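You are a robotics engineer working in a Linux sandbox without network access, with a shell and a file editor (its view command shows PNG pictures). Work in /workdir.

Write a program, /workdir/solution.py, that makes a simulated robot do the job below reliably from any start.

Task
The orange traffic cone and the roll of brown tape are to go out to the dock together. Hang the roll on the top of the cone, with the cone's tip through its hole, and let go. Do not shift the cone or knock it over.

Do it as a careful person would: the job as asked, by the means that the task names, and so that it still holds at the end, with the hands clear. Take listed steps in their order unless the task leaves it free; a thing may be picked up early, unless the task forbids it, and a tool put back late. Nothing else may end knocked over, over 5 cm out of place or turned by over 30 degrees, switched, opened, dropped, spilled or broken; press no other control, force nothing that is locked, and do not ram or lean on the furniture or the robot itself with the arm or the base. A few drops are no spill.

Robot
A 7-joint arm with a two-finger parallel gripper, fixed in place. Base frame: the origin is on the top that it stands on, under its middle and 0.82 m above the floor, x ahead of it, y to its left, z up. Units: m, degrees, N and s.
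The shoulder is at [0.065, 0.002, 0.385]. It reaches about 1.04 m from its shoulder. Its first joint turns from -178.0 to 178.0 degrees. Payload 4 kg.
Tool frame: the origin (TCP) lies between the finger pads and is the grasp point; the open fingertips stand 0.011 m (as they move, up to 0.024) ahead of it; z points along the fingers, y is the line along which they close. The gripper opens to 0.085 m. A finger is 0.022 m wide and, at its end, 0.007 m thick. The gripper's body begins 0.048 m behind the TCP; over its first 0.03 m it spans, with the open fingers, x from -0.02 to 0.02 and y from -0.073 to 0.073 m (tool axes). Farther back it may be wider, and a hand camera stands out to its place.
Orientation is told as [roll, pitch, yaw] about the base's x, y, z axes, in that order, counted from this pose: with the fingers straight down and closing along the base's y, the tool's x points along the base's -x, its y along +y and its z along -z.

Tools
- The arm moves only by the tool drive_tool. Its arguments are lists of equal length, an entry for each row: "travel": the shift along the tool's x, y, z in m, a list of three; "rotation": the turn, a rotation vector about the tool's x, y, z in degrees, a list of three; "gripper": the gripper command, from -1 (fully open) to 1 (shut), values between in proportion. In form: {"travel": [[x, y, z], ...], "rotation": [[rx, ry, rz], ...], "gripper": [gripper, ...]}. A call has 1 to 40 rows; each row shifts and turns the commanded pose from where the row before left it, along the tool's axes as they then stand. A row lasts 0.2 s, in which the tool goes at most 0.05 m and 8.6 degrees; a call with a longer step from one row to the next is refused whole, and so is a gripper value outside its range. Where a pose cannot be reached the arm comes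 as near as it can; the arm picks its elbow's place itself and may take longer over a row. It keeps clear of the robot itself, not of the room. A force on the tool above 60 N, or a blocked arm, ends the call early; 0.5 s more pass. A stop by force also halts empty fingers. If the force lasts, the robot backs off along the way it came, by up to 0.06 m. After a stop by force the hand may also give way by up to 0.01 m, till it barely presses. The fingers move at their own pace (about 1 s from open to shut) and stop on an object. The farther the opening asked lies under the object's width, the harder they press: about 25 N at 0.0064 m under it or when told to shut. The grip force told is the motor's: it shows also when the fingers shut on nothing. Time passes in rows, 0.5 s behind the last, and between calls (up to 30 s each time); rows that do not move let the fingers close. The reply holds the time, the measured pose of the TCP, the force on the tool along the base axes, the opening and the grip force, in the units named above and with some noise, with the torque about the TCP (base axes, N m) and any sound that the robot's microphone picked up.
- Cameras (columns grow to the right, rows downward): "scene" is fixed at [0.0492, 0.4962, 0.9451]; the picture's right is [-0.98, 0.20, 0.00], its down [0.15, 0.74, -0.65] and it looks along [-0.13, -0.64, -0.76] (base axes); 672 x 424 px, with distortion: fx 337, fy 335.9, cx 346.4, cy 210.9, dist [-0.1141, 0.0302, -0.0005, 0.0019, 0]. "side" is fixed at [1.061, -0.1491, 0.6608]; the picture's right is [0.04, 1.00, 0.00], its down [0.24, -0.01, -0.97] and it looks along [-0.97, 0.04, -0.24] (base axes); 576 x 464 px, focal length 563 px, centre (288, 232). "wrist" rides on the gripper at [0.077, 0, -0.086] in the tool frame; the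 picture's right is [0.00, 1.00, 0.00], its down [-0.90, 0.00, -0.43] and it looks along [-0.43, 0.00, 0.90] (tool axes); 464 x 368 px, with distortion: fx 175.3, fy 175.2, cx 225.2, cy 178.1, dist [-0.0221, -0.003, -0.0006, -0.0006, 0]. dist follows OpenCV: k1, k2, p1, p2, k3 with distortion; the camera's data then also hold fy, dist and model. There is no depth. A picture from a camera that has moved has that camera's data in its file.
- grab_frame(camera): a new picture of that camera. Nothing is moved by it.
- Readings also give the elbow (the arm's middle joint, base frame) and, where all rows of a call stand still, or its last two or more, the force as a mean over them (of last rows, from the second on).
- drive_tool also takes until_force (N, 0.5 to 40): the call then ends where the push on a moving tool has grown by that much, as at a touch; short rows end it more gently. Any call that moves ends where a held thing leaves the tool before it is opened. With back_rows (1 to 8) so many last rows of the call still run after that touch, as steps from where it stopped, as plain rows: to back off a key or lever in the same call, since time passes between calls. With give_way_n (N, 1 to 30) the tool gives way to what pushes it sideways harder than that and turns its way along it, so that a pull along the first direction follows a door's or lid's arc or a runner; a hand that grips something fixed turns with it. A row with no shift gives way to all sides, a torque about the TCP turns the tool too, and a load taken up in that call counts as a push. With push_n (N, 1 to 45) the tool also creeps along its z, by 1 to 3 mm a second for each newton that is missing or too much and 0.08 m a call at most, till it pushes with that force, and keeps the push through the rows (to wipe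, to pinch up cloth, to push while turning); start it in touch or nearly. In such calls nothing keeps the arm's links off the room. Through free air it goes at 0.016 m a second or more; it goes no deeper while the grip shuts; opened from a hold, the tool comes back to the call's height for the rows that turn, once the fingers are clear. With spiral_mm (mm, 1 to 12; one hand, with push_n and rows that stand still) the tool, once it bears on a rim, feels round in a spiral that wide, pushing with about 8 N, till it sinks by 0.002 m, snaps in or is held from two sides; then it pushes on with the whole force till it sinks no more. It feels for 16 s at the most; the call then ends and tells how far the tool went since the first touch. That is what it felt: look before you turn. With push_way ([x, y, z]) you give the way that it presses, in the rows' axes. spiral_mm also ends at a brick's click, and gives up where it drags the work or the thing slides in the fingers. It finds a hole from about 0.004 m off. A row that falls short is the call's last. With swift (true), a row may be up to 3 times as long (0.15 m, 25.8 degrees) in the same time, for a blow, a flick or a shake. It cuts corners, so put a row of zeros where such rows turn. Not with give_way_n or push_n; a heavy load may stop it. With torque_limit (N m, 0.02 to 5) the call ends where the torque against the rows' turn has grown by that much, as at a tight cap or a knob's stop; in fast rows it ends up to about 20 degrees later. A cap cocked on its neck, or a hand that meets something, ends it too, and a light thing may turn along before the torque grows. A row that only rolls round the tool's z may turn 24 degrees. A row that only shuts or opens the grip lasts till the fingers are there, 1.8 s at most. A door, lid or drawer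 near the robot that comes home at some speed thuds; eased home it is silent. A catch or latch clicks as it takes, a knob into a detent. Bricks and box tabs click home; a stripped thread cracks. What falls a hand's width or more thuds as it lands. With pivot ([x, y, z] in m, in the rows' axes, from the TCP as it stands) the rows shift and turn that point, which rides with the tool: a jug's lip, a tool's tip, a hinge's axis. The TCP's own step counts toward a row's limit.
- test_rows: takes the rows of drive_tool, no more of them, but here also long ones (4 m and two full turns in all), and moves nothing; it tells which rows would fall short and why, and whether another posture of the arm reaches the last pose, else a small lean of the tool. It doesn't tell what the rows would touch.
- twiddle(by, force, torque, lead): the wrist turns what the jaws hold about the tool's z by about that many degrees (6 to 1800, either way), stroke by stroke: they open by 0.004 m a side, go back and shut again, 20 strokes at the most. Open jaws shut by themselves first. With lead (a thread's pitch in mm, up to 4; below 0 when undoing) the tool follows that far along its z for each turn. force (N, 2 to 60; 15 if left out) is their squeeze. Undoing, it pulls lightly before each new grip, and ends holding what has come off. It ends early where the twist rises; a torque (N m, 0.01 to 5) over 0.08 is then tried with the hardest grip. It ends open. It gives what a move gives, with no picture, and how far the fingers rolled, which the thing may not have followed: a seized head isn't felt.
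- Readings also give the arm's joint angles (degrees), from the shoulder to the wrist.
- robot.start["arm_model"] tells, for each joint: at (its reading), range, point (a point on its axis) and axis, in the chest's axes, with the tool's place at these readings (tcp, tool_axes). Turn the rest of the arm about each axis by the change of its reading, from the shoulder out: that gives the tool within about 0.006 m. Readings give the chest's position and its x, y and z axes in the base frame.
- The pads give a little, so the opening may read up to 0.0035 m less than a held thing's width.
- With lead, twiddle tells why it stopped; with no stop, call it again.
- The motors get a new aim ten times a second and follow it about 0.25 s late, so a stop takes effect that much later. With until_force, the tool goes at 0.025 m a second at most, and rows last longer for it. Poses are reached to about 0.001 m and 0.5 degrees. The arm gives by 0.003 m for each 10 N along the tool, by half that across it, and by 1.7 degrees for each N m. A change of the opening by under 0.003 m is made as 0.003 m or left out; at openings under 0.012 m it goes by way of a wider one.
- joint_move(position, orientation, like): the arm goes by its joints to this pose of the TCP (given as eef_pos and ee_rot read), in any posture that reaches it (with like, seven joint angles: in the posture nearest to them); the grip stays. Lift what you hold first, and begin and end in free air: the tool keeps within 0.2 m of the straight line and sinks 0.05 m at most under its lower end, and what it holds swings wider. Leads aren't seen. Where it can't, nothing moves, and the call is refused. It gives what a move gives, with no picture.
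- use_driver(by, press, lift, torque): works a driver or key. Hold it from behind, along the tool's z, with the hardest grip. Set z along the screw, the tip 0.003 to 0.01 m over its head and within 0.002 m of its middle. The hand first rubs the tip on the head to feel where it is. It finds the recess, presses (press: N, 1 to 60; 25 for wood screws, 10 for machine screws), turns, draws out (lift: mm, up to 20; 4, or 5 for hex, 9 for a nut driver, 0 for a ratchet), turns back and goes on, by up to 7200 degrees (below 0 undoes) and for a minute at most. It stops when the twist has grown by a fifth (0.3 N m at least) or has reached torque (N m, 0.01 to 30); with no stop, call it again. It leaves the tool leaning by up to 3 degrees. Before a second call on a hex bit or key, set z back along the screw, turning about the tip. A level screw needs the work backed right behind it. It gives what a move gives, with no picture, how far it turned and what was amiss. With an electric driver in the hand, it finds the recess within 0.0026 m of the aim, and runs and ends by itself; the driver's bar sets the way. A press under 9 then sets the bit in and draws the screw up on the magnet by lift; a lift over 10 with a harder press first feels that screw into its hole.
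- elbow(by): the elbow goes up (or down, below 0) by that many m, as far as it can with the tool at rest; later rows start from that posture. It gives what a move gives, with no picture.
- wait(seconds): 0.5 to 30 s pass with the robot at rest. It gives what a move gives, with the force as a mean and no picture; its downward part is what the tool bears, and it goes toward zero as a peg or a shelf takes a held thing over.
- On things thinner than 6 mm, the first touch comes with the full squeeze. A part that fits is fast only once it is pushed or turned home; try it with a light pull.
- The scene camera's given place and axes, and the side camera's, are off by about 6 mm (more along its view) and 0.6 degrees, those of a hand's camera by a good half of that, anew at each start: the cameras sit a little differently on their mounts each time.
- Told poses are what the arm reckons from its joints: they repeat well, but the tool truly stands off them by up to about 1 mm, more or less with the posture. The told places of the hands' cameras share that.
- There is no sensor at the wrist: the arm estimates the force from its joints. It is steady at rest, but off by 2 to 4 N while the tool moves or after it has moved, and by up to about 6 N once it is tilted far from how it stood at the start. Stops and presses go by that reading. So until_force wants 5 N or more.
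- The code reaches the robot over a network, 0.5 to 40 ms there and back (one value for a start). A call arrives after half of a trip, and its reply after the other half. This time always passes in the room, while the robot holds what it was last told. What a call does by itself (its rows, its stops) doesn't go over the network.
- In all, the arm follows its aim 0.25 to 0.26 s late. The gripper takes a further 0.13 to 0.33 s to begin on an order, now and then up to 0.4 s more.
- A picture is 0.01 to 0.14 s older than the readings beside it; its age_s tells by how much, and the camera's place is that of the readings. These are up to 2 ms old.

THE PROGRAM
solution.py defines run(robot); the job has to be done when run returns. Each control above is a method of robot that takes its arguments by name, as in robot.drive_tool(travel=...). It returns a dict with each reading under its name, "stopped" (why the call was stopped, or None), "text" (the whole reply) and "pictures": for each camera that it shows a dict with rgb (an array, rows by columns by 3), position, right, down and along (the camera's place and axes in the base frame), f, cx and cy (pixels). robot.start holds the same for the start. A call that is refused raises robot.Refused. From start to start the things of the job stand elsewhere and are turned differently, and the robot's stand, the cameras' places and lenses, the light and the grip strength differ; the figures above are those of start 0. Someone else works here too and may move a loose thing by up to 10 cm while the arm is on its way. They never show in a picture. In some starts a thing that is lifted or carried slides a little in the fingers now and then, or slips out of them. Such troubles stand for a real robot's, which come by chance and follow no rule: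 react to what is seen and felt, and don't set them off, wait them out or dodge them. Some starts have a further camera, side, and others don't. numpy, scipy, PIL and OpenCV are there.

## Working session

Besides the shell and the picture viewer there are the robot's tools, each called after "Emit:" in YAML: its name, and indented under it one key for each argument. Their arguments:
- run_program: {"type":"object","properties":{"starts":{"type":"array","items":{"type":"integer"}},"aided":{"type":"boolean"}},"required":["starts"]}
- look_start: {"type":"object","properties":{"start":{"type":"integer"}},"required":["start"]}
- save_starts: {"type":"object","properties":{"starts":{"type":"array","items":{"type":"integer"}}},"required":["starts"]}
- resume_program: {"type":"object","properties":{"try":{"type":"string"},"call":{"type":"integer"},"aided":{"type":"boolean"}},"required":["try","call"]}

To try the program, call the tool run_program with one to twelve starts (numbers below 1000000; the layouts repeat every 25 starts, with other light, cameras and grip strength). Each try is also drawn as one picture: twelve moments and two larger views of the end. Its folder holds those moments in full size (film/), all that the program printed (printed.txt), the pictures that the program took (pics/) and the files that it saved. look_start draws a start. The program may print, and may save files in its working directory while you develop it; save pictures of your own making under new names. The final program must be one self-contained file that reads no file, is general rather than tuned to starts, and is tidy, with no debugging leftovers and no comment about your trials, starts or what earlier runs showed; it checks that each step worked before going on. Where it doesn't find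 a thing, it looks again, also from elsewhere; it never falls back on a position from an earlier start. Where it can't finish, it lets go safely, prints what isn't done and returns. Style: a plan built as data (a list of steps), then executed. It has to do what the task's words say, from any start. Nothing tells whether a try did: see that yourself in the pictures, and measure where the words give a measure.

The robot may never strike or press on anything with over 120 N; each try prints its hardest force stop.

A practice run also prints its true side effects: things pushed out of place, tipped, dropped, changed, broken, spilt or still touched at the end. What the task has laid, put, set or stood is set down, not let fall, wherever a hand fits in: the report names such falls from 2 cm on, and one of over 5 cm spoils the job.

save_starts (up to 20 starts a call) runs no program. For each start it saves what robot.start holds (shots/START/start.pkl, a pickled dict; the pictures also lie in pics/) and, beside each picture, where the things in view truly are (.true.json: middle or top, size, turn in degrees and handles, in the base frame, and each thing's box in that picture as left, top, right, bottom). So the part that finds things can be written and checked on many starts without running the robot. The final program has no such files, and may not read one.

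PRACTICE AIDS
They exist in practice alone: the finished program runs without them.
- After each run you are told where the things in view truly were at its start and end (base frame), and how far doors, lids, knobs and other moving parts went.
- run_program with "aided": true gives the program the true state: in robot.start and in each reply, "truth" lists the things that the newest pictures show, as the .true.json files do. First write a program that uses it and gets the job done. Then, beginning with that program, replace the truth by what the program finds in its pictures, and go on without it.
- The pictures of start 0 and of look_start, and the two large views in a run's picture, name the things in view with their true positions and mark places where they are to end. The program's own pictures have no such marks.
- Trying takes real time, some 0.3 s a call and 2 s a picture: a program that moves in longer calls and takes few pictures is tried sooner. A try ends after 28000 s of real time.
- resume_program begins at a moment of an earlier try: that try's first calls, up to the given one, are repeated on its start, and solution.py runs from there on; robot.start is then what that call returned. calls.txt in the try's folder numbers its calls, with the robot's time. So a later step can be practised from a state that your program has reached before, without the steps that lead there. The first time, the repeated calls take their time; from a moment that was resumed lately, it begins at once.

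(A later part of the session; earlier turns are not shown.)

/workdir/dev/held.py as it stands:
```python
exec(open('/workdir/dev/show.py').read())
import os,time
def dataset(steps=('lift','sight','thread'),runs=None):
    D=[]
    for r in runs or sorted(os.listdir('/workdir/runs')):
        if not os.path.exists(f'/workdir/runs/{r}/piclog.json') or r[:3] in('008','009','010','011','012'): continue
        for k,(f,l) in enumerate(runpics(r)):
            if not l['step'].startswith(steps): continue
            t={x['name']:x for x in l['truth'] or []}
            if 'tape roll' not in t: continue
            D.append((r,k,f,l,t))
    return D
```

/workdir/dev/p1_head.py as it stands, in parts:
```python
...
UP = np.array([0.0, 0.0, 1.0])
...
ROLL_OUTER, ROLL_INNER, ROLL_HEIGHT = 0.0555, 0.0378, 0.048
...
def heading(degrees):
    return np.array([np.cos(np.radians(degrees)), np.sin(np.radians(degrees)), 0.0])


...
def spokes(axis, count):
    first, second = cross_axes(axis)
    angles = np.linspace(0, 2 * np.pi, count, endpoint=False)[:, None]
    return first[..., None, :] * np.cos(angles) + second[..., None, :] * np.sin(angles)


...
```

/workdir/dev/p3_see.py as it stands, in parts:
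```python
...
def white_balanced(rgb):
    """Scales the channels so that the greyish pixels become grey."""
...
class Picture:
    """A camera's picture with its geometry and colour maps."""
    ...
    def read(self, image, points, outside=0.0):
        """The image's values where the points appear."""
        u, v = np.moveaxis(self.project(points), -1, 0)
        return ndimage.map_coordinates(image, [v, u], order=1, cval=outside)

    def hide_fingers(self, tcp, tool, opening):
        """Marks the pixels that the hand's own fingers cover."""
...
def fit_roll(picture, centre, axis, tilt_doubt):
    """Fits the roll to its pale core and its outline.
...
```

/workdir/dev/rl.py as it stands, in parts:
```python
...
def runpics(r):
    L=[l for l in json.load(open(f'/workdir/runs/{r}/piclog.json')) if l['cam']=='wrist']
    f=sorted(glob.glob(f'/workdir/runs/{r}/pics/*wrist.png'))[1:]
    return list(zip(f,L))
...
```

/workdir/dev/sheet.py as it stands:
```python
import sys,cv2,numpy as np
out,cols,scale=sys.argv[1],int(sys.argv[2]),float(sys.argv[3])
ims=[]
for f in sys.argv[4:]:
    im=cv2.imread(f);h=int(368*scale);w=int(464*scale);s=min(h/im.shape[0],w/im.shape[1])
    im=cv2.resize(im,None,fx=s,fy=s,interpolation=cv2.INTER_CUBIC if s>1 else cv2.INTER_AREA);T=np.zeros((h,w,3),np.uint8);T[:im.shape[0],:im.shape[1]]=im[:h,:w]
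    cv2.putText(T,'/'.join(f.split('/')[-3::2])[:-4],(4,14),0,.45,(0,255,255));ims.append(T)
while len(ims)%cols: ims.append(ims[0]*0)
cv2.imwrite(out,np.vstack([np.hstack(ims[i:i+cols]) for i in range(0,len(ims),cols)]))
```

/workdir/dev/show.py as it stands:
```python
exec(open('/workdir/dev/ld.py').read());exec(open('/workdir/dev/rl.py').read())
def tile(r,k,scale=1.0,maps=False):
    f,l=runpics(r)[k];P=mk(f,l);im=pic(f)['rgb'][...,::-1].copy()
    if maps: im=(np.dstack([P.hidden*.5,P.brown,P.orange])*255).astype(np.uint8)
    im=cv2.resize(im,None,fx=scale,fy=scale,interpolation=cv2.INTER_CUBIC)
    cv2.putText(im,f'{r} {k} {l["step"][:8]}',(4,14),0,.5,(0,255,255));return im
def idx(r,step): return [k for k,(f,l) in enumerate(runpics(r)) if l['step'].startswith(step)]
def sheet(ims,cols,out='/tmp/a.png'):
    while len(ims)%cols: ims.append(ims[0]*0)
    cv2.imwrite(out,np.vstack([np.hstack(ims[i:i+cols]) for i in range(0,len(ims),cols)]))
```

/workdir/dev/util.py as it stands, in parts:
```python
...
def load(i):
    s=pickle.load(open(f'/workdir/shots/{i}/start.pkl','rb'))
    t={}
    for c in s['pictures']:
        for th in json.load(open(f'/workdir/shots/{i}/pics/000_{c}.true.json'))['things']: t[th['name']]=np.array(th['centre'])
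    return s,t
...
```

```bash
cd /workdir/runs/025_start103; python3 - <<'EOF'
import json,glob,numpy as np
for f in sorted(glob.glob('pics/*_wrist.json')):
    d=json.load(open(f))
    print(f[5:8],np.round(d['position'],3),np.round(d['along'],2),round(np.linalg.norm(np.array(d['position'])-[0.675,0.227,0.056]),3))
EOF
```

```text
000 [0.264 0.159 0.681] [ 0.43  0.   -0.9 ] 0.751
002 [0.264 0.159 0.681] [ 0.43  0.   -0.9 ] 0.751
004 [0.264 0.159 0.681] [ 0.43  0.   -0.9 ] 0.751
006 [0.264 0.159 0.681] [ 0.43  0.   -0.9 ] 0.751
010 [0.558 0.161 0.599] [ 0.19 -0.15 -0.97] 0.56
013 [0.626 0.16  0.614] [ 0.19 -0.15 -0.97] 0.564
015 [0.559 0.23  0.589] [ 0.2  -0.15 -0.97] 0.545
020 [0.646 0.226 0.254] [-0.07 -0.22 -0.97] 0.2
023 [0.647 0.224 0.19 ] [-0.07 -0.22 -0.97] 0.137
027 [0.597 0.269 0.254] [-0.01 -0.23 -0.97] 0.217
030 [0.6   0.269 0.19 ] [-0.01 -0.23 -0.97] 0.159
032 [0.598 0.269 0.153] [-0.02 -0.24 -0.97] 0.131
038 [0.6   0.27  0.255] [-0.02 -0.23 -0.97] 0.217
043 [0.567 0.272 0.411] [ 0.04 -0.16 -0.99] 0.374
051 [0.602 0.267 0.52 ] [-0.11  0.11 -0.99] 0.471
053 [0.551 0.218 0.519] [-0.1   0.11 -0.99] 0.48
055 [0.65  0.218 0.508] [-0.11  0.11 -0.99] 0.453
060 [0.67  0.257 0.253] [-0.16  0.17 -0.97] 0.2
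063 [0.67  0.255 0.189] [-0.15  0.18 -0.97] 0.136
065 [0.671 0.255 0.154] [-0.15  0.18 -0.97] 0.102
074 [0.671 0.255 0.255] [-0.16  0.18 -0.97] 0.201
079 [0.482 0.104 0.6  ] [ 0.37  0.37 -0.85] 0.591
081 [0.432 0.154 0.6  ] [ 0.37  0.37 -0.86] 0.6
083 [0.439 0.06  0.564] [ 0.37  0.37 -0.85] 0.584
088 [0.609 0.23  0.254] [ 0.01  0.23 -0.97] 0.209
091 [0.609 0.229 0.188] [ 0.01  0.24 -0.97] 0.148
093 [0.609 0.229 0.154] [ 0.01  0.23 -0.97] 0.118
099 [0.609 0.23  0.256] [ 0.01  0.23 -0.97] 0.21
105 [0.581 0.158 0.511] [ 0.08  0.24 -0.97] 0.47
108 [0.583 0.215 0.6  ] [-0.1   0.11 -0.99] 0.552
110 [0.533 0.166 0.6  ] [-0.11  0.11 -0.99] 0.565
113 [0.632 0.166 0.588] [-0.11  0.11 -0.99] 0.537
115 [0.632 0.166 0.588] [-0.11  0.11 -0.99] 0.538
120 [0.682 0.237 0.52 ] [-0.11 -0.11 -0.99] 0.464
122 [0.732 0.187 0.52 ] [-0.11 -0.11 -0.99] 0.469
124 [0.731 0.286 0.509] [-0.11 -0.11 -0.99] 0.46
130 [0.428 0.234 0.088] [ 0.98 -0.2  -0.04] 0.25
133 [0.505 0.193 0.098] [ 1.   -0.03 -0.09] 0.178
136 [0.537 0.195 0.092] [ 1.   -0.03 -0.05] 0.146
140 [0.427 0.233 0.087] [ 0.98 -0.2  -0.04] 0.25
145 [0.424 0.237 0.6  ] [ 0.47 -0.11 -0.87] 0.599
147 [0.471 0.284 0.618] [ 0.47 -0.11 -0.88] 0.601
150 [0.385 0.287 0.572] [ 0.48 -0.11 -0.87] 0.595
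157 [0.448 0.325 0.073] [ 0.98 -0.21  0.05] 0.247
160 [0.501 0.262 0.082] [ 1.    0.07 -0.01] 0.18
162 [0.539 0.285 0.076] [ 1.   -0.03  0.02] 0.149
167 [0.448 0.325 0.073] [ 0.98 -0.21  0.05] 0.248
172 [0.5   0.061 0.6  ] [ 0.37  0.36 -0.86] 0.595
174 [0.451 0.111 0.6  ] [ 0.37  0.36 -0.86] 0.6
176 [0.459 0.018 0.564] [ 0.37  0.36 -0.86] 0.59
184 [0.434 0.225 0.077] [ 0.98 -0.19 -0.06] 0.242
187 [0.504 0.191 0.099] [ 0.98 -0.05 -0.16] 0.179
191 [0.434 0.226 0.076] [ 0.98 -0.2  -0.06] 0.242
197 [0.681 0.235 0.52 ] [-0.11 -0.1  -0.99] 0.464
199 [0.73  0.187 0.519] [-0.11 -0.1  -0.99] 0.468
201 [0.73  0.285 0.509] [-0.11 -0.11 -0.99] 0.46
208 [0.481 0.257 0.213] [ 0.84  0.05 -0.54] 0.251
212 [0.481 0.258 0.214] [ 0.84  0.05 -0.54] 0.252
217 [ 0.666 -0.014  0.6  ] [-0.11  0.47 -0.87] 0.595
219 [ 0.618 -0.062  0.58 ] [-0.11  0.48 -0.87] 0.601
221 [ 0.717 -0.054  0.571] [-0.11  0.47 -0.87] 0.588
225 [0.601 0.296 0.6  ] [ 0.09  0.1  -0.99] 0.553
227 [0.551 0.247 0.59 ] [ 0.09  0.11 -0.99] 0.549
229 [0.65  0.245 0.598] [ 0.09  0.11 -0.99] 0.543
231 [0.65  0.245 0.598] [ 0.09  0.11 -0.99] 0.543
235 [0.402 0.521 0.519] [ 0.32 -0.53 -0.78] 0.613
237 [0.442 0.482 0.563] [ 0.32 -0.53 -0.79] 0.613
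239 [0.456 0.566 0.509] [ 0.32 -0.53 -0.78] 0.607
241 [0.456 0.565 0.51 ] [ 0.32 -0.53 -0.78] 0.607
246 [0.279 0.236 0.6  ] [ 0.47 -0.12 -0.87] 0.673
248 [0.325 0.191 0.629] [ 0.47 -0.11 -0.88] 0.673
250 [0.322 0.289 0.614] [ 0.47 -0.12 -0.88] 0.663
255 [0.668 0.302 0.253] [-0.08 -0.22 -0.97] 0.211
259 [0.668 0.302 0.254] [-0.08 -0.22 -0.97] 0.212
264 [0.515 0.059 0.68 ] [ 0.14  0.15 -0.98] 0.666
266 [0.566 0.009 0.679] [ 0.14  0.14 -0.98] 0.669
268 [0.563 0.109 0.695] [ 0.14  0.14 -0.98] 0.659
275 [0.438 0.306 0.082] [ 0.97  0.   -0.25] 0.251
278 [0.438 0.305 0.083] [ 0.97  0.   -0.25] 0.251
283 [0.499 0.058 0.6  ] [ 0.38  0.16 -0.91] 0.596
285 [0.545 0.105 0.626] [ 0.37  0.16 -0.91] 0.597
287 [0.453 0.11  0.59 ] [ 0.38  0.16 -0.91] 0.59
293 [0.432 0.23  0.088] [ 0.98 -0.2  -0.04] 0.245
295 [0.506 0.196 0.106] [ 0.99 -0.05 -0.13] 0.178
300 [0.432 0.23  0.086] [ 0.98 -0.2  -0.04] 0.245
304 [0.28  0.233 0.52 ] [ 0.68  0.12 -0.73] 0.61
306 [0.237 0.276 0.486] [ 0.68  0.12 -0.73] 0.616
308 [0.252 0.179 0.486] [ 0.68  0.12 -0.73] 0.605
315 [0.516 0.337 0.214] [ 0.62 -0.56 -0.55] 0.249
319 [0.444 0.298 0.065] [ 0.98 -0.16  0.13] 0.242
323 [0.444 0.298 0.065] [ 0.98 -0.16  0.13] 0.242
330 [0.391 0.522 0.52 ] [ 0.4  -0.56 -0.73] 0.619
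332 [0.452 0.522 0.552] [ 0.4  -0.56 -0.73] 0.618
334 [0.41  0.581 0.486] [ 0.4  -0.56 -0.73] 0.617
339 [0.588 0.406 0.213] [ 0.26 -0.81 -0.52] 0.253
342 [0.588 0.406 0.213] [ 0.26 -0.81 -0.52] 0.253
346 [0.672 0.24  0.52 ] [-0.1  -0.11 -0.99] 0.464
348 [0.722 0.19  0.52 ] [-0.11 -0.11 -0.99] 0.468
350 [0.721 0.29  0.509] [-0.11 -0.11 -0.99] 0.46
355 [0.431 0.239 0.086] [ 0.93 -0.28 -0.24] 0.246
357 [0.503 0.192 0.096] [ 0.95 -0.11 -0.28] 0.18
362 [0.43  0.24  0.086] [ 0.93 -0.28 -0.25] 0.247
367 [ 0.678 -0.16   0.52 ] [-0.12  0.68 -0.73] 0.604
369 [ 0.636 -0.203  0.487] [-0.12  0.68 -0.73] 0.61
371 [ 0.733 -0.186  0.484] [-0.12  0.68 -0.73] 0.598
377 [0.441 0.318 0.072] [ 1.   -0.08 -0.06] 0.252
381 [0.441 0.318 0.072] [ 1.   -0.08 -0.06] 0.252
388 [0.277 0.24  0.68 ] [ 0.59 -0.11 -0.8 ] 0.74
390 [0.322 0.285 0.706] [ 0.58 -0.11 -0.8 ] 0.742
392 [0.243 0.291 0.648] [ 0.59 -0.11 -0.8 ] 0.736
398 [0.653 0.18  0.253] [ 0.01  0.24 -0.97] 0.204
401 [0.653 0.181 0.254] [ 0.01  0.23 -0.97] 0.204
405 [0.524 0.056 0.6  ] [ 0.37  0.37 -0.85] 0.59
407 [0.476 0.105 0.599] [ 0.37  0.37 -0.85] 0.591
409 [0.483 0.013 0.564] [ 0.37  0.37 -0.85] 0.583
415 [0.436 0.227 0.077] [ 0.98 -0.19 -0.05] 0.24
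417 [0.502 0.193 0.095] [ 0.99 -0.07 -0.15] 0.18
422 [0.436 0.226 0.077] [ 0.98 -0.18 -0.06] 0.24
428 [0.283 0.236 0.6  ] [ 0.47 -0.11 -0.88] 0.671
430 [0.327 0.192 0.629] [ 0.47 -0.11 -0.88] 0.671
432 [0.324 0.292 0.614] [ 0.47 -0.11 -0.88] 0.663
438 [0.766 0.257 0.253] [-0.13 -0.2  -0.97] 0.219
441 [0.765 0.257 0.254] [-0.13 -0.2  -0.97] 0.219
446 [0.612 0.322 0.52 ] [ 0.05 -0.05 -1.  ] 0.477
448 [0.561 0.274 0.519] [ 0.05 -0.05 -1.  ] 0.479
450 [0.662 0.272 0.525] [ 0.05 -0.05 -1.  ] 0.471
452 [0.662 0.272 0.525] [ 0.05 -0.05 -1.  ] 0.471
456 [0.506 0.061 0.6  ] [ 0.37  0.37 -0.85] 0.593
458 [0.456 0.111 0.6  ] [ 0.37  0.37 -0.85] 0.598
460 [0.464 0.018 0.563] [ 0.37  0.37 -0.85] 0.588
467 [0.444 0.314 0.073] [ 1.   -0.08 -0.06] 0.247
471 [0.444 0.313 0.073] [ 1.   -0.08 -0.06] 0.247
476 [0.504 0.058 0.6  ] [ 0.37  0.16 -0.91] 0.595
478 [0.549 0.105 0.626] [ 0.37  0.16 -0.92] 0.597
480 [0.457 0.11  0.591] [ 0.38  0.16 -0.91] 0.589
486 [0.43  0.193 0.052] [ 0.93  0.24 -0.27] 0.248
488 [0.487 0.239 0.058] [ 0.94  0.13 -0.3 ] 0.188
```

```bash
cd /workdir/runs/025_start103/pics; python3 /workdir/dev/sheet.py /tmp/s1.png 4 0.9 120_wrist.png 130_wrist.png 133_wrist.png 136_wrist.png 157_wrist.png 162_wrist.png 187_wrist.png 208_wrist.png 255_wrist.png 275_wrist.png 315_wrist.png 398_wrist.png; cd ../../025_start100/pics;  python3 /workdir/dev/sheet.py /tmp/s2.png 3 1 000_scene.png 031_wrist.png 043_wrist.png 046_wrist.png 050_scene.png 052_side.png 056_wrist.png 065_wrist.png 000_side.png
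```

```text
(no output)
```

View /tmp/s1.png

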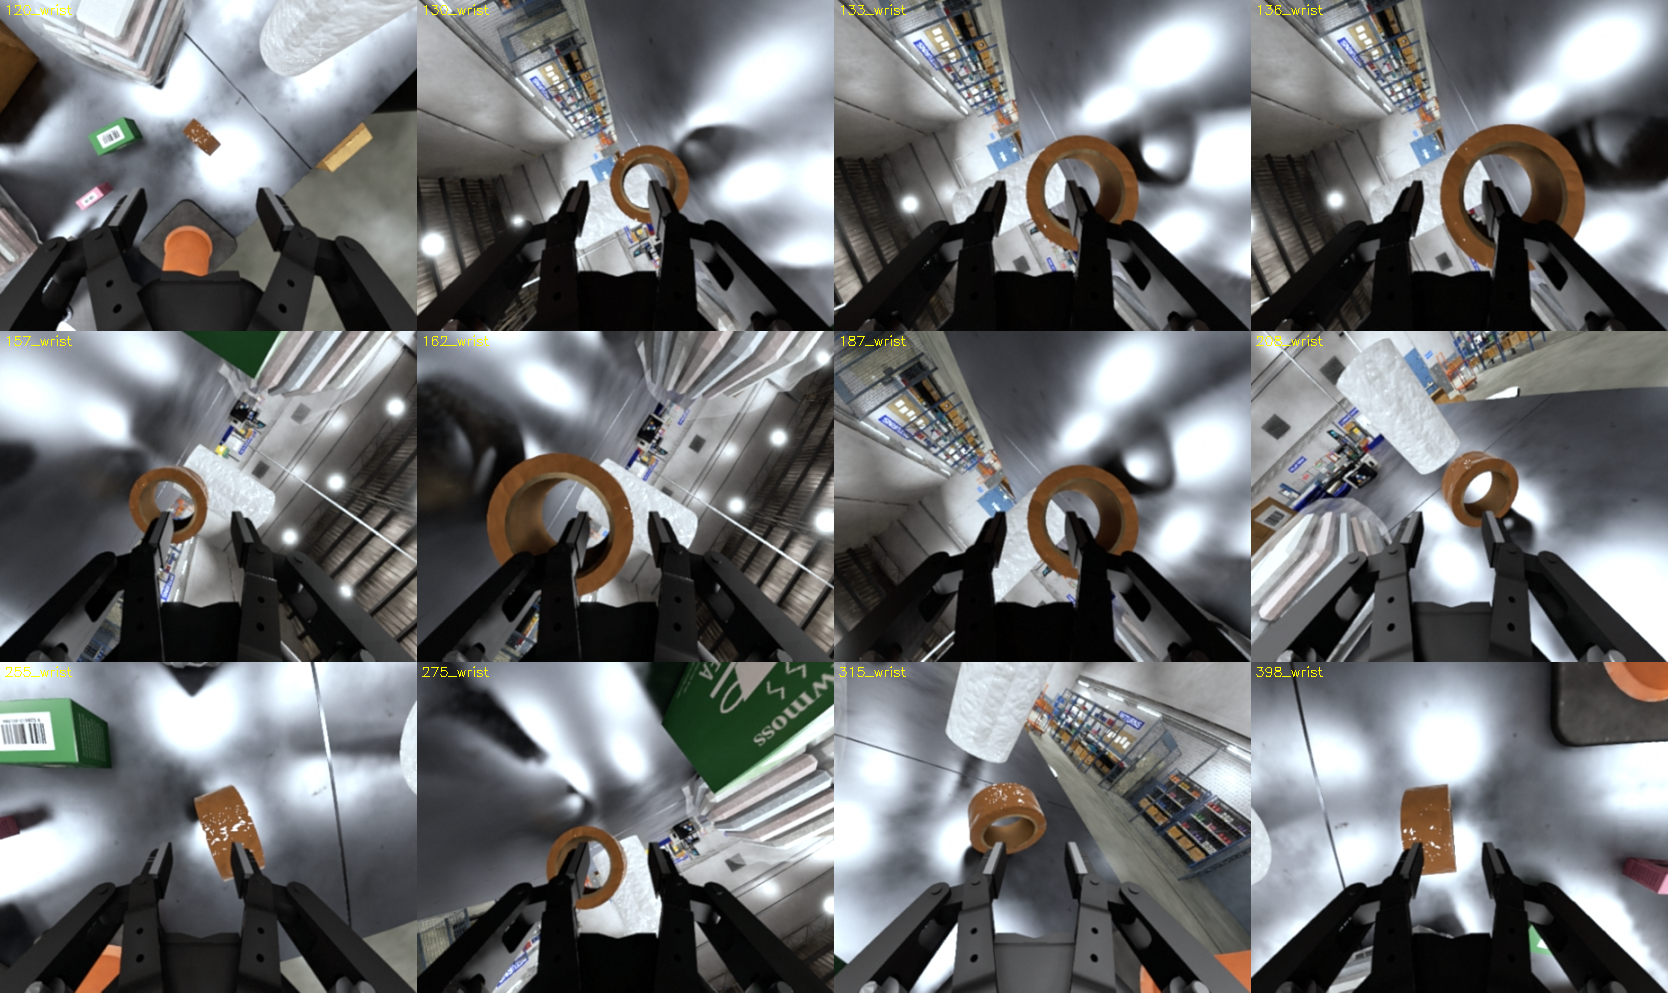

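View /tmp/s2.png

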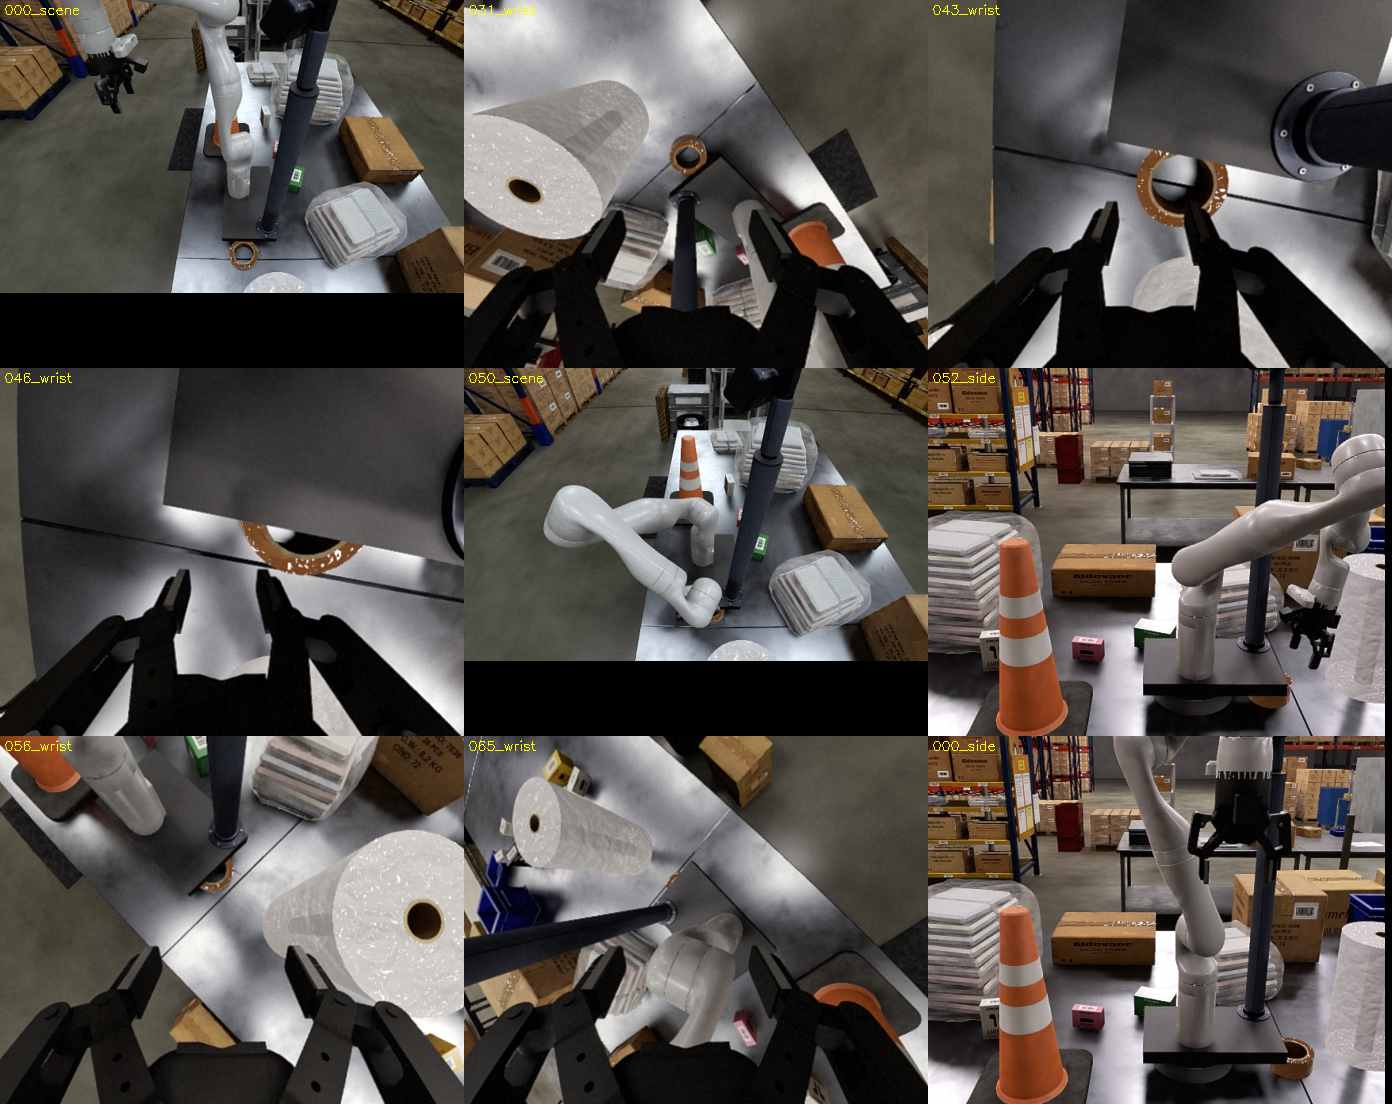

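```bash
cd /workdir/dev; cat util.py; cat t11.py; cat t10.py | head -40; python3 - <<'EOF'
import glob,json,numpy as np
seen={}
for f in sorted(glob.glob('/workdir/shots/*/pics/*.true.json')+glob.glob('/workdir/shots/*/*.true.json')):
    s=int(f.split('/')[3])%25
    d=json.load(open(f))
    d=d if isinstance(d,list) else d.get('things',d)
    for t in d:
        if t['name'] in('tape roll','traffic cone'): seen.setdefault(s,{})[t['name']]=t.get('centre')
for s in sorted(seen): print(s,seen[s])
EOF
```

```text
import pickle,json,numpy as np,cv2
def load(i):
    s=pickle.load(open(f'/workdir/shots/{i}/start.pkl','rb'))
    t={}
    for c in s['pictures']:
        for th in json.load(open(f'/workdir/shots/{i}/pics/000_{c}.true.json'))['things']: t[th['name']]=np.array(th['centre'])
    return s,t
def proj(p,X):
    X=np.asarray(X,float)-p['position']
    z=X@p['along'];x=X@p['right']/z;y=X@p['down']/z
    if 'dist' in p:
        k1,k2,p1,p2,k3=p['dist'];r=x*x+y*y;g=1+k1*r+k2*r*r+k3*r**3
        x,y=x*g+2*p1*x*y+p2*(r+2*x*x),y*g+p1*(r+2*y*y)+2*p2*x*y
    return np.stack([p['f']*x+p['cx'],p.get('fy',p['f'])*y+p['cy']],-1)
def pic(path):
    p=json.load(open(path.replace('.png','.json')))
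    p={k:(np.array(v) if isinstance(v,list) else v) for k,v in p.items()}
    p['rgb']=cv2.imread(path)[:,:,::-1].copy();return p
exec(open('/workdir/dev/held.py').read())
import pickle
def build():
    D=[]
    for r in sorted(os.listdir('/workdir/runs')):
        if r[:3] not in ('015','019','022','023') or not os.path.exists(f'/workdir/runs/{r}/piclog.json'): continue
        n=0
        for k,(f,l) in enumerate(runpics(r)):
            t=[x for x in l['truth'] or [] if x['name']=='tape roll']
            if not t: continue
            t=t[0];tcp,tool=tool_pose(l['reading']);c=np.array(t['centre']);w=l['reading']['grip_width']
            if np.linalg.norm((tcp-c)[:2])>0.075 or tcp[2]-c[2]>0.16 or w<0.012 or w>0.06: continue
            if r[:3]=='022' and w>0.03: continue
            D.append((r,k,f,l,c,t['tilt']))
    return D
src=open('/workdir/dev/p3_see.py').read()
a=src.index('def fit_roll');b=src.index('def core_scores');base=src[a:b]
def variant(*pairs):
    s=base
    for x,y in pairs:
        assert x in s,x
        s=s.replace(x,y)
    g=dict(globals());exec(s,g);return g['fit_roll']
TOP=lambda k:("axis=1) > ROLL_OUTER\n","axis=1) > ROLL_OUTER + %g * np.linalg.norm(picture.position - centre)\n"%k)
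MIN=("ridge = grey - (np.roll(grey, 20, 1) + np.roll(grey, -20, 1)) / 2","ridge = grey - np.maximum(np.roll(grey, 20, 1), np.roll(grey, -20, 1))")
def evaluate(V,D):
    rng=np.random.default_rng(0);E={n:[] for n in V}
    for r,k,f,l,c,tilt in D:
        P=mk(f,l);tcp,tool=tool_pose(l['reading']);out=unit((tcp-c)*[1,1,0]);tilt=min(tilt,180-tilt)
        held=l['reading']['grip_width']<0.03
        ax=turn(np.cross(UP,out),tilt if c[2]>0.3 else -tilt)@UP
        g=c+rng.normal(0,0.002,3);ax=unit(ax+rng.normal(0,0.03,3))
        for n,fn in V.items():
            o=fn(P,g,ax,4.0);o=fn(P,o[0],o[1],4.0)
            E[n].append((r,k,held,tool.T@(o[0]-c)*1e3,o[2],angle_between(o[1],UP)-tilt,abs(np.degrees(np.arcsin(tool[2,0])))))
    for n,e in E.items():
        med={r:np.median([x[3] for x in e if x[0]==r],axis=0) for r in set(x[0] for x in e)}
        for name,sel in (('held<20',lambda x:x[2] and x[6]<17),('held>20',lambda x:x[2] and x[6]>=17),('lying',lambda x:not x[2])):
            s=[x for x in e if sel(x)];d=np.array([np.linalg.norm(x[3]-med[x[0]]) for x in s]);sh=np.array([x[4] for x in s]);ti=np.abs([x[5] for x in s])
            print('%-8s %-8s n %3d err med %.2f p90 %.2f p98 %.2f >3mm %2d | share p2 %.2f p10 %.2f med %.2f | tilt p90 %.1f'%(n,name,len(s),*np.percentile(d,[50,90,98]),(d>3).sum(),*np.percentile(sh,[2,10,50]),np.percentile(ti,90)))
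    return E
if __name__=='__main__':
    D=build();print(len(D))
    V={'A':variant(),'top.2':variant(TOP(.2)),'top.3':variant(TOP(.3)),'top+min':variant(TOP(.2),MIN)}
    evaluate(V,D)
exec(open('/workdir/dev/held.py').read())
src=open('/workdir/dev/p3_see.py').read()
a=src.index('def fit_roll');b=src.index('def core_scores')
exec(src[a:b].replace("        centre, axis = centre + change[:3]","        fit_roll.dbg = pixels, usable, visible, usable & (np.abs(misses(change)) < 0.9), misses(change)\n        centre, axis = centre + change[:3]"))
def draw(r,k,start=None):
    f,l=runpics(r)[k];P=mk(f,l);t=[x for x in l['truth'] if x['name']=='tape roll'][0];c=np.array(t['centre'])
    tcp,tool=tool_pose(l['reading'])
    fits=[fit_roll(P,c,turn(ax,a)@UP,8) for ax,a in [(heading(0),0)]+[(heading(h),t['tilt']) for h in range(0,360,60)]] if start is None else [start]
    best=max(fits,key=lambda f:f[2]);res=fit_roll(P,best[0],best[1],8)
    px,us,vis,ok,m=fit_roll.dbg
    im=cv2.resize(pic(f)['rgb'][...,::-1],None,fx=2.2,fy=2.2,interpolation=cv2.INTER_CUBIC)
    for p,u,v,o in zip((px+.5)*2.2-.5,us,vis,ok): cv2.circle(im,tuple(int(x) for x in p),2,(0,255,0) if o else (0,0,255) if u else (255,0,0) if v else (128,128,128),-1)
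    cx,cy=(P.project(res[0]+ROLL_HEIGHT/2*res[1])*2.2).astype(int);im=cv2.copyMakeBorder(im,230,230,230,230,0)[cy:cy+460,cx:cx+460].copy()
    cv2.putText(im,f'{r} {k} %.2f'%res[2]+str((1e3*(res[0]-c)).round()),(4,14),0,.5,(0,255,255));return im
if __name__=='__main__':
    ims=[draw('023_start46',k) for k in idx('023_start46','sight')[:2]+idx('023_start46','thread')[:1]]
    ims+=[draw('019_start47',idx('019_start47','lift')[0]),draw('019_start44',idx('019_start44','lift')[0]),draw('019_start44',idx('019_start44','thread')[0]),draw('019_start50',idx('019_start50','lift')[0]),draw('023_start75',idx('023_start75','straddle')[-1]),draw('019_start46',idx('019_start46','sight')[0])]
    sheet(ims,3)
0 {'tape roll': [0.036, 0.255, 0.024], 'traffic cone': [0.131, -0.396, 0.23]}
1 {'tape roll': [0.705, 0.32, 0.024], 'traffic cone': [0.353, -0.006, 0.23]}
2 {'tape roll': [0.677, 0.129, 0.024], 'traffic cone': [0.329, 0.021, 0.23]}
3 {'tape roll': [0.677, 0.156, 0.024], 'traffic cone': [0.374, -0.002, 0.23]}
4 {'tape roll': [-0.004, -0.366, 0.024], 'traffic cone': [0.317, 0.167, 0.23]}
5 {'tape roll': [0.73, 0.12, 0.024], 'traffic cone': [0.306, 0.017, 0.23]}
6 {'tape roll': [0.557, -0.461, 0.024], 'traffic cone': [0.407, -0.161, 0.23]}
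7 {'tape roll': [0.729, 0.052, 0.024], 'traffic cone': [0.436, 0.107, 0.23]}
8 {'tape roll': [0.751, 0.138, 0.024], 'traffic cone': [0.408, 0.057, 0.23]}
9 {'tape roll': [0.688, 0.095, 0.024], 'traffic cone': [0.332, 0.04, 0.23]}
10 {'tape roll': [0.704, 0.195, 0.024], 'traffic cone': [0.319, 0.12, 0.23]}
11 {'tape roll': [0.309, 0.643, 0.024], 'traffic cone': [0.223, 0.215, 0.23]}
12 {'tape roll': [0.87, 0.104, 0.024], 'traffic cone': [0.535, 0.126, 0.23]}
13 {'tape roll': [0.054, -0.286, 0.024], 'traffic cone': [0.417, 0.311, 0.23]}
14 {'tape roll': [0.784, 0.219, 0.024], 'traffic cone': [0.349, 0.033, 0.23]}
15 {'tape roll': [0.894, 0.09, 0.024], 'traffic cone': [0.503, 0.128, 0.23]}
16 {'tape roll': [0.619, 0.176, 0.024], 'traffic cone': [0.277, 0.17, 0.23]}
17 {'tape roll': [0.845, 0.083, 0.024], 'traffic cone': [0.388, 0.018, 0.23]}
18 {'tape roll': [0.753, 0.252, 0.024], 'traffic cone': [0.431, 0.052, 0.23]}
19 {'tape roll': [0.658, 0.049, 0.024], 'traffic cone': [0.321, 0.105, 0.23]}
20 {'tape roll': [0.71, 0.174, 0.024], 'traffic cone': [0.299, 0.098, 0.23]}
21 {'tape roll': [0.686, 0.205, 0.024], 'traffic cone': [0.408, 0.058, 0.23]}
22 {'tape roll': [0.636, 0.06, 0.024], 'traffic cone': [0.338, 0.04, 0.23]}
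23 {'tape roll': [0.782, 0.216, 0.024], 'traffic cone': [0.333, 0.019, 0.23]}
24 {'tape roll': [0.741, 0.131, 0.024], 'traffic cone': [0.281, 0.093, 0.23]}
```

```bash
cd /workdir/runs/025_start103/pics; python3 - <<'EOF'
import cv2,numpy as np
out=[]
for f,(x,y) in (('136',(270,100)),('162',(70,130)),('133',(240,130)),('063',(110,100))):
    im=cv2.imread(f+'_wrist.png')[y:y+190,x:x+190].astype(np.float32)
    b,g,r=cv2.split(im)
    a=[im*1.4,np.dstack([(np.log(b+10)-2.3)*90]*3),np.dstack([np.clip((r-b)/(r+g+b+15)*500,0,255)]*3)]
    out.append(np.vstack([cv2.resize(np.clip(v,0,255).astype(np.uint8),None,fx=2,fy=2,interpolation=cv2.INTER_CUBIC) for v in a]))
cv2.imwrite('/tmp/s1.png',np.hstack(out))
EOF
```

```text
(no output)
```

View /tmp/s1.png

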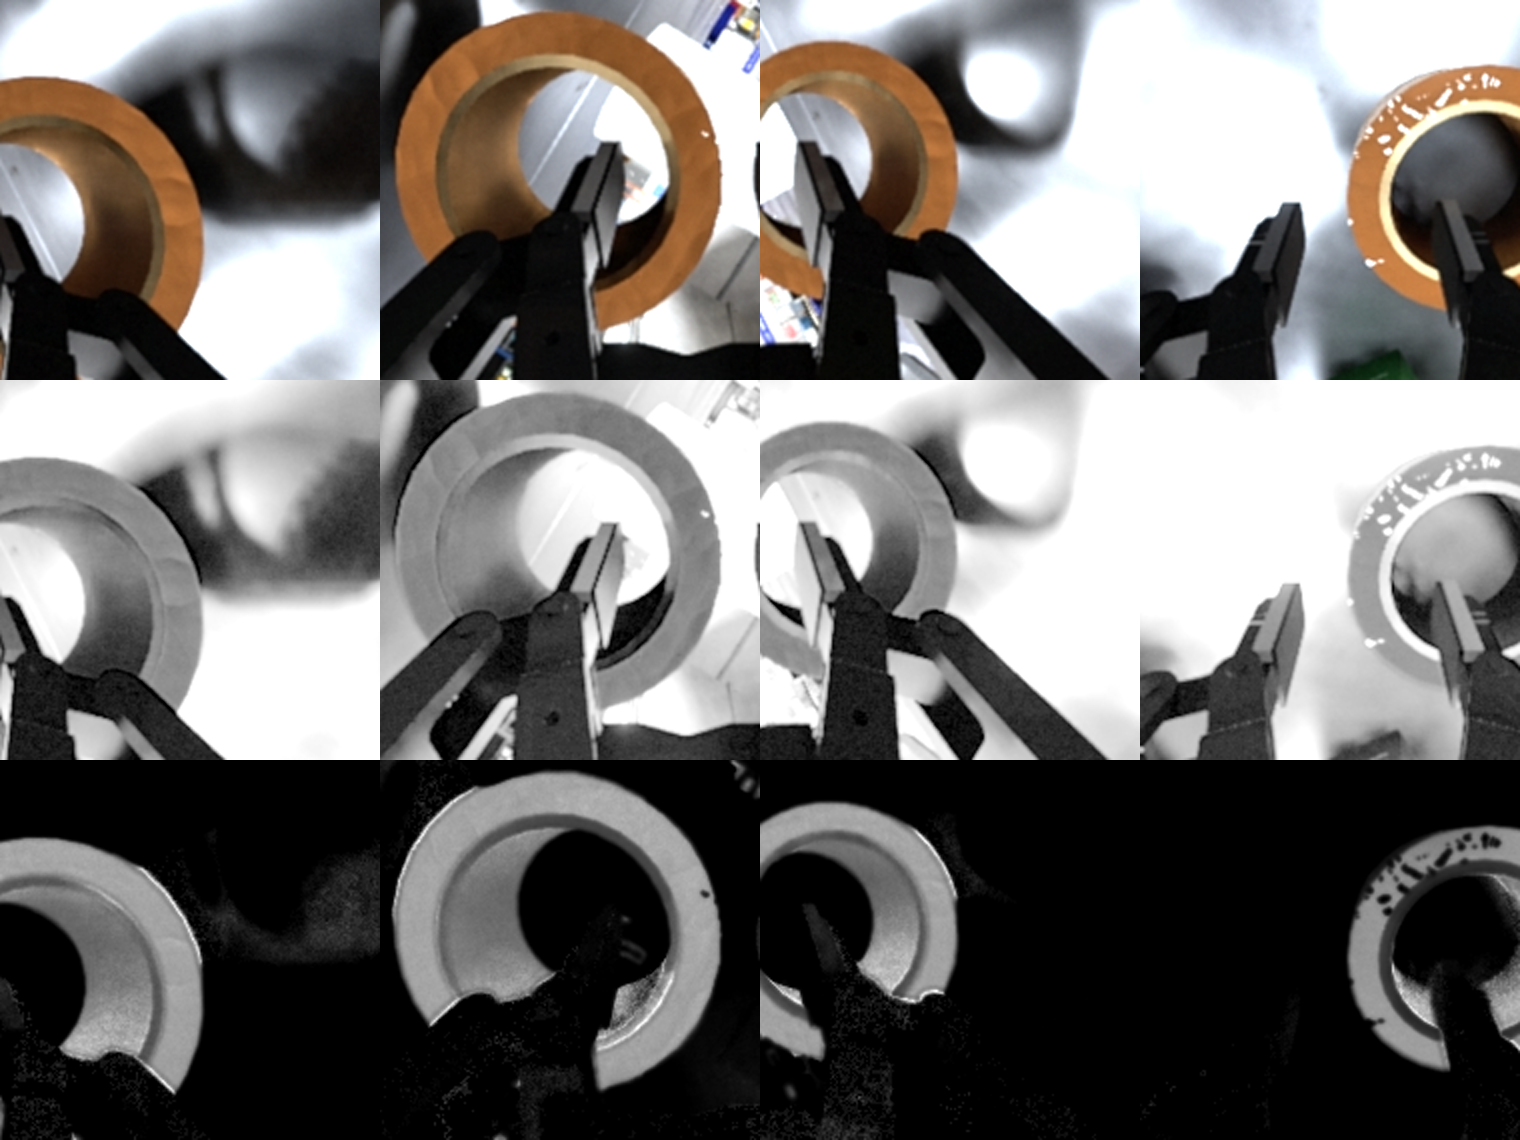

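```bash
cd /workdir/dev; cat held.py; cat > un.py <<'EOF'
exec(open('/workdir/dev/held.py').read())
def unaided(run,num,opening,cam='wrist'):
    d=f'/workdir/runs/{run}/pics/'
    P=Picture(pic(d+f'{num:03d}_{cam}.png'));P.file=d+f'{num:03d}_{cam}.png'
    if cam!='wrist': return P
    axes=np.array([[0,1,0],[-0.9026,0,-0.4305],[-0.4305,0,0.9026]])
    P.tool=P.axes.T@axes;P.tcp=P.position-P.tool@[0.077,0,-0.086];P.hide_fingers(P.tcp,P.tool,opening)
    return P
EOF
cat > t14.py <<'EOF'
exec(open('/workdir/dev/un.py').read())
c=np.array([0.675,0.227,0.0555]);ax=-heading(-10)
def prof(P,c,ax):
    rgb=white_balanced(pic(P.file)['rgb']);o=spokes(ax,90);R=np.arange(0.032,0.060,0.001)
    pts=c+ROLL_HEIGHT/2*ax+R[:,None,None]*o
    vis=P.read(P.hidden,pts,1.0).max(0)<0.5
    v=np.array([np.median(P.read(rgb[...,k],pts)[:,vis],axis=1) for k in range(3)])
    print(P.file);print(' R  ',(R*1e3).round().astype(int));print(' r  ',v[0].astype(int));print('r/g ',(100*v[0]/v[1]).astype(int));print('g/b ',(100*v[1]/v[2]).astype(int))
for n in (133,136,162,315):
    P=unaided('025_start103',n,0.048)
    f=max([fit_roll(P,c+d,-heading(h),8) for h in (-20,-10,0,10) for d in np.r_[np.zeros((1,3)),np.eye(3)*.003,-np.eye(3)*.003]],key=lambda f:f[2]);print(f);prof(P,f[0],f[1])
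for r,k in (('019_start47',idx('019_start47','straddle')[-1]),('019_start44',idx('019_start44','straddle')[-1]),('019_start50',idx('019_start50','straddle')[-1]),('023_start75',idx('023_start75','straddle')[-1])):
    f,l=runpics(r)[k];P=mk(f,l);t=[x for x in l['truth'] if x['name']=='tape roll'][0];f=fit_roll(P,np.array(t['centre']),UP,4);print(f);prof(P,f[0],f[1])
EOF
python3 t14.py
```

```text
exec(open('/workdir/dev/show.py').read())
import os,time
def dataset(steps=('lift','sight','thread'),runs=None):
    D=[]
    for r in runs or sorted(os.listdir('/workdir/runs')):
        if not os.path.exists(f'/workdir/runs/{r}/piclog.json') or r[:3] in('008','009','010','011','012'): continue
        for k,(f,l) in enumerate(runpics(r)):
            if not l['step'].startswith(steps): continue
            t={x['name']:x for x in l['truth'] or []}
            if 'tape roll' not in t: continue
            D.append((r,k,f,l,t))
    return D
(array([0.679, 0.236, 0.057]), array([-1.   , -0.029,  0.007]), np.float64(0.5114083119567588))
/workdir/runs/025_start103/pics/133_wrist.png
 R   [32 33 34 35 36 37 38 39 40 41 42 43 44 45 46 47 48 49 50 51 52 53 54 55 56 57 58 59]
 r   [115 115 111 111 107 101 102 100  96 100 111 116 118 119 118 119 120 121 120 119 118 117 113 115 145 159 158 158]
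r/g  [108 129 129 136 133 137 125 124 130 138 150 158 164 167 165 167 167 167 165 166 167 165 159 136 112 103 100  99]
g/b  [104 122 160 164 165 148 151 138 154 159 176 195 202 206 204 204 206 203 204 203 205 201 177 131 107 100  98  98]
(array([0.675, 0.227, 0.056]), array([-0.94 ,  0.342, -0.   ]), 0.0)
/workdir/runs/025_start103/pics/136_wrist.png
 R   [32 33 34 35 36 37 38 39 40 41 42 43 44 45 46 47 48 49 50 51 52 53 54 55 56 57 58 59]
 r   [ 74  69  67  66  71  74  85 100 108 109 111 113 112 113 113 113 109 109 112 113 113 114 114 118 119 123 124 125]
r/g  [141 143 144 141 142 143 144 153 166 164 163 165 163 163 163 164 164 162 165 163 162 161 162 161 158 155 149 146]
g/b  [164 171 176 175 179 161 167 186 183 188 191 189 195 198 200 189 192 195 195 198 197 198 196 197 185 160 110 102]
(array([0.675, 0.227, 0.056]), array([-0.94 ,  0.342, -0.   ]), 0.0)
/workdir/runs/025_start103/pics/162_wrist.png
 R   [32 33 34 35 36 37 38 39 40 41 42 43 44 45 46 47 48 49 50 51 52 53 54 55 56 57 58 59]
 r   [126  90  81  76  75  79  80 101 112 111 109 112 111 110 110 109 109 108 107 105 106 107 106 106 106 108 108 103]
r/g  [ 99 139 128 135 134 131 130 148 152 154 156 160 162 161 164 164 166 164 163 164 165 164 163 163 159 149 148 135]
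g/b  [100 144 155 160 161 179 175 169 169 176 182 195 195 202 195 195 194 195 195 198 196 197 188 186 178 176 159 104]
(array([0.678, 0.237, 0.056]), array([-0.999, -0.041, -0.006]), np.float64(0.7788566280509035))
/workdir/runs/025_start103/pics/315_wrist.png
 R   [32 33 34 35 36 37 38 39 40 41 42 43 44 45 46 47 48 49 50 51 52 53 54 55 56 57 58 59]
 r   [ 81  79  77  78  83  95 109 119 122 120 118 116 115 115 116 117 118 118 117 116 114 112 111 112 120 125 110  78]
r/g  [138 134 130 136 134 134 130 126 130 135 142 150 156 159 160 160 160 159 158 160 155 151 154 156 157 152 129 111]
g/b  [187 193 191 178 179 166 150 144 145 153 162 170 184 190 194 192 188 185 186 185 182 168 147 143 157 164 164 131]
(array([0.628, 0.071, 0.026]), array([-0.012,  0.005,  1.   ]), np.float64(0.9765234328413924))
/workdir/runs/019_start47/pics/085_wrist.png
 R   [32 33 34 35 36 37 38 39 40 41 42 43 44 45 46 47 48 49 50 51 52 53 54 55 56 57 58 59]
 r   [ 46  42  43  46  49  44 104 119 116 119  94  84  86  85  85  86  85  85  85  84  85  85  85  79  62  54  56  56]
r/g  [164 159 157 170 158 164 119 118 118 120 143 171 170 170 172 169 170 171 169 169 169 167 169 155 119 104 100 101]
g/b  [179 200 219 217 229 230 137 139 142 141 169 211 219 223 214 219 215 217 225 221 216 213 204 165 115  99  94  99]
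(array([0.637, 0.005, 0.021]), array([0.001, 0.012, 1.   ]), np.float64(0.8582004057957189))
/workdir/runs/019_start44/pics/084_wrist.png
 R   [32 33 34 35 36 37 38 39 40 41 42 43 44 45 46 47 48 49 50 51 52 53 54 55 56 57 58 59]
 r   [ 48  47  47  45  45  46 109 146 143 146 119  93  94  95  95  94  94  93  94  94  94  93  91  89 142 146 148 147]
r/g  [157 157 161 163 164 159 118 115 115 117 130 167 169 169 169 169 169 166 167 167 169 170 170 153 108 100  99  99]
g/b  [269 280 266 272 256 242 140 138 143 140 156 211 212 216 209 210 206 203 206 206 205 209 204 151 105 100 100  99]
(array([0.042, 0.253, 0.024]), array([ 0.002, -0.015,  1.   ]), np.float64(0.7401804263097367))
/workdir/runs/019_start50/pics/057_wrist.png
 R   [32 33 34 35 36 37 38 39 40 41 42 43 44 45 46 47 48 49 50 51 52 53 54 55 56 57 58 59]
 r   [ 57  53  48  45  42  72 128 144 144 142 127 124 126 126 126 126 127 126 128 128 124 124 122 113  65  42  39  39]
r/g  [112 118 119 134 157 133 118 119 119 124 146 165 166 169 168 166 168 165 166 165 168 168 164 156 141 112 104 103]
g/b  [181 159 175 192 288 164 139 141 143 147 173 208 213 211 212 212 209 209 210 210 206 206 196 169 129 112  98 100]
(array([0.034, 0.255, 0.02 ]), array([ 0.012, -0.001,  1.   ]), np.float64(0.8415918237655572))
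/workdir/runs/023_start75/pics/052_wrist.png
 R   [32 33 34 35 36 37 38 39 40 41 42 43 44 45 46 47 48 49 50 51 52 53 54 55 56 57 58 59]
 r   [ 36  26  18  19  19  45  91 106 106 104  91  84  85  85  86  85  85  86  86  85  86  86  84  81  49  31  32  33]
r/g  [125 106 138 179 202 131 120 118 119 124 141 164 167 168 168 167 167 168 169 169 168 167 163 158 136 106  99  99]
g/b  [196 192 157 266 363 161 138 138 143 145 172 216 226 223 223 221 219 218 220 222 216 212 201 166 131 100  96  97]
```

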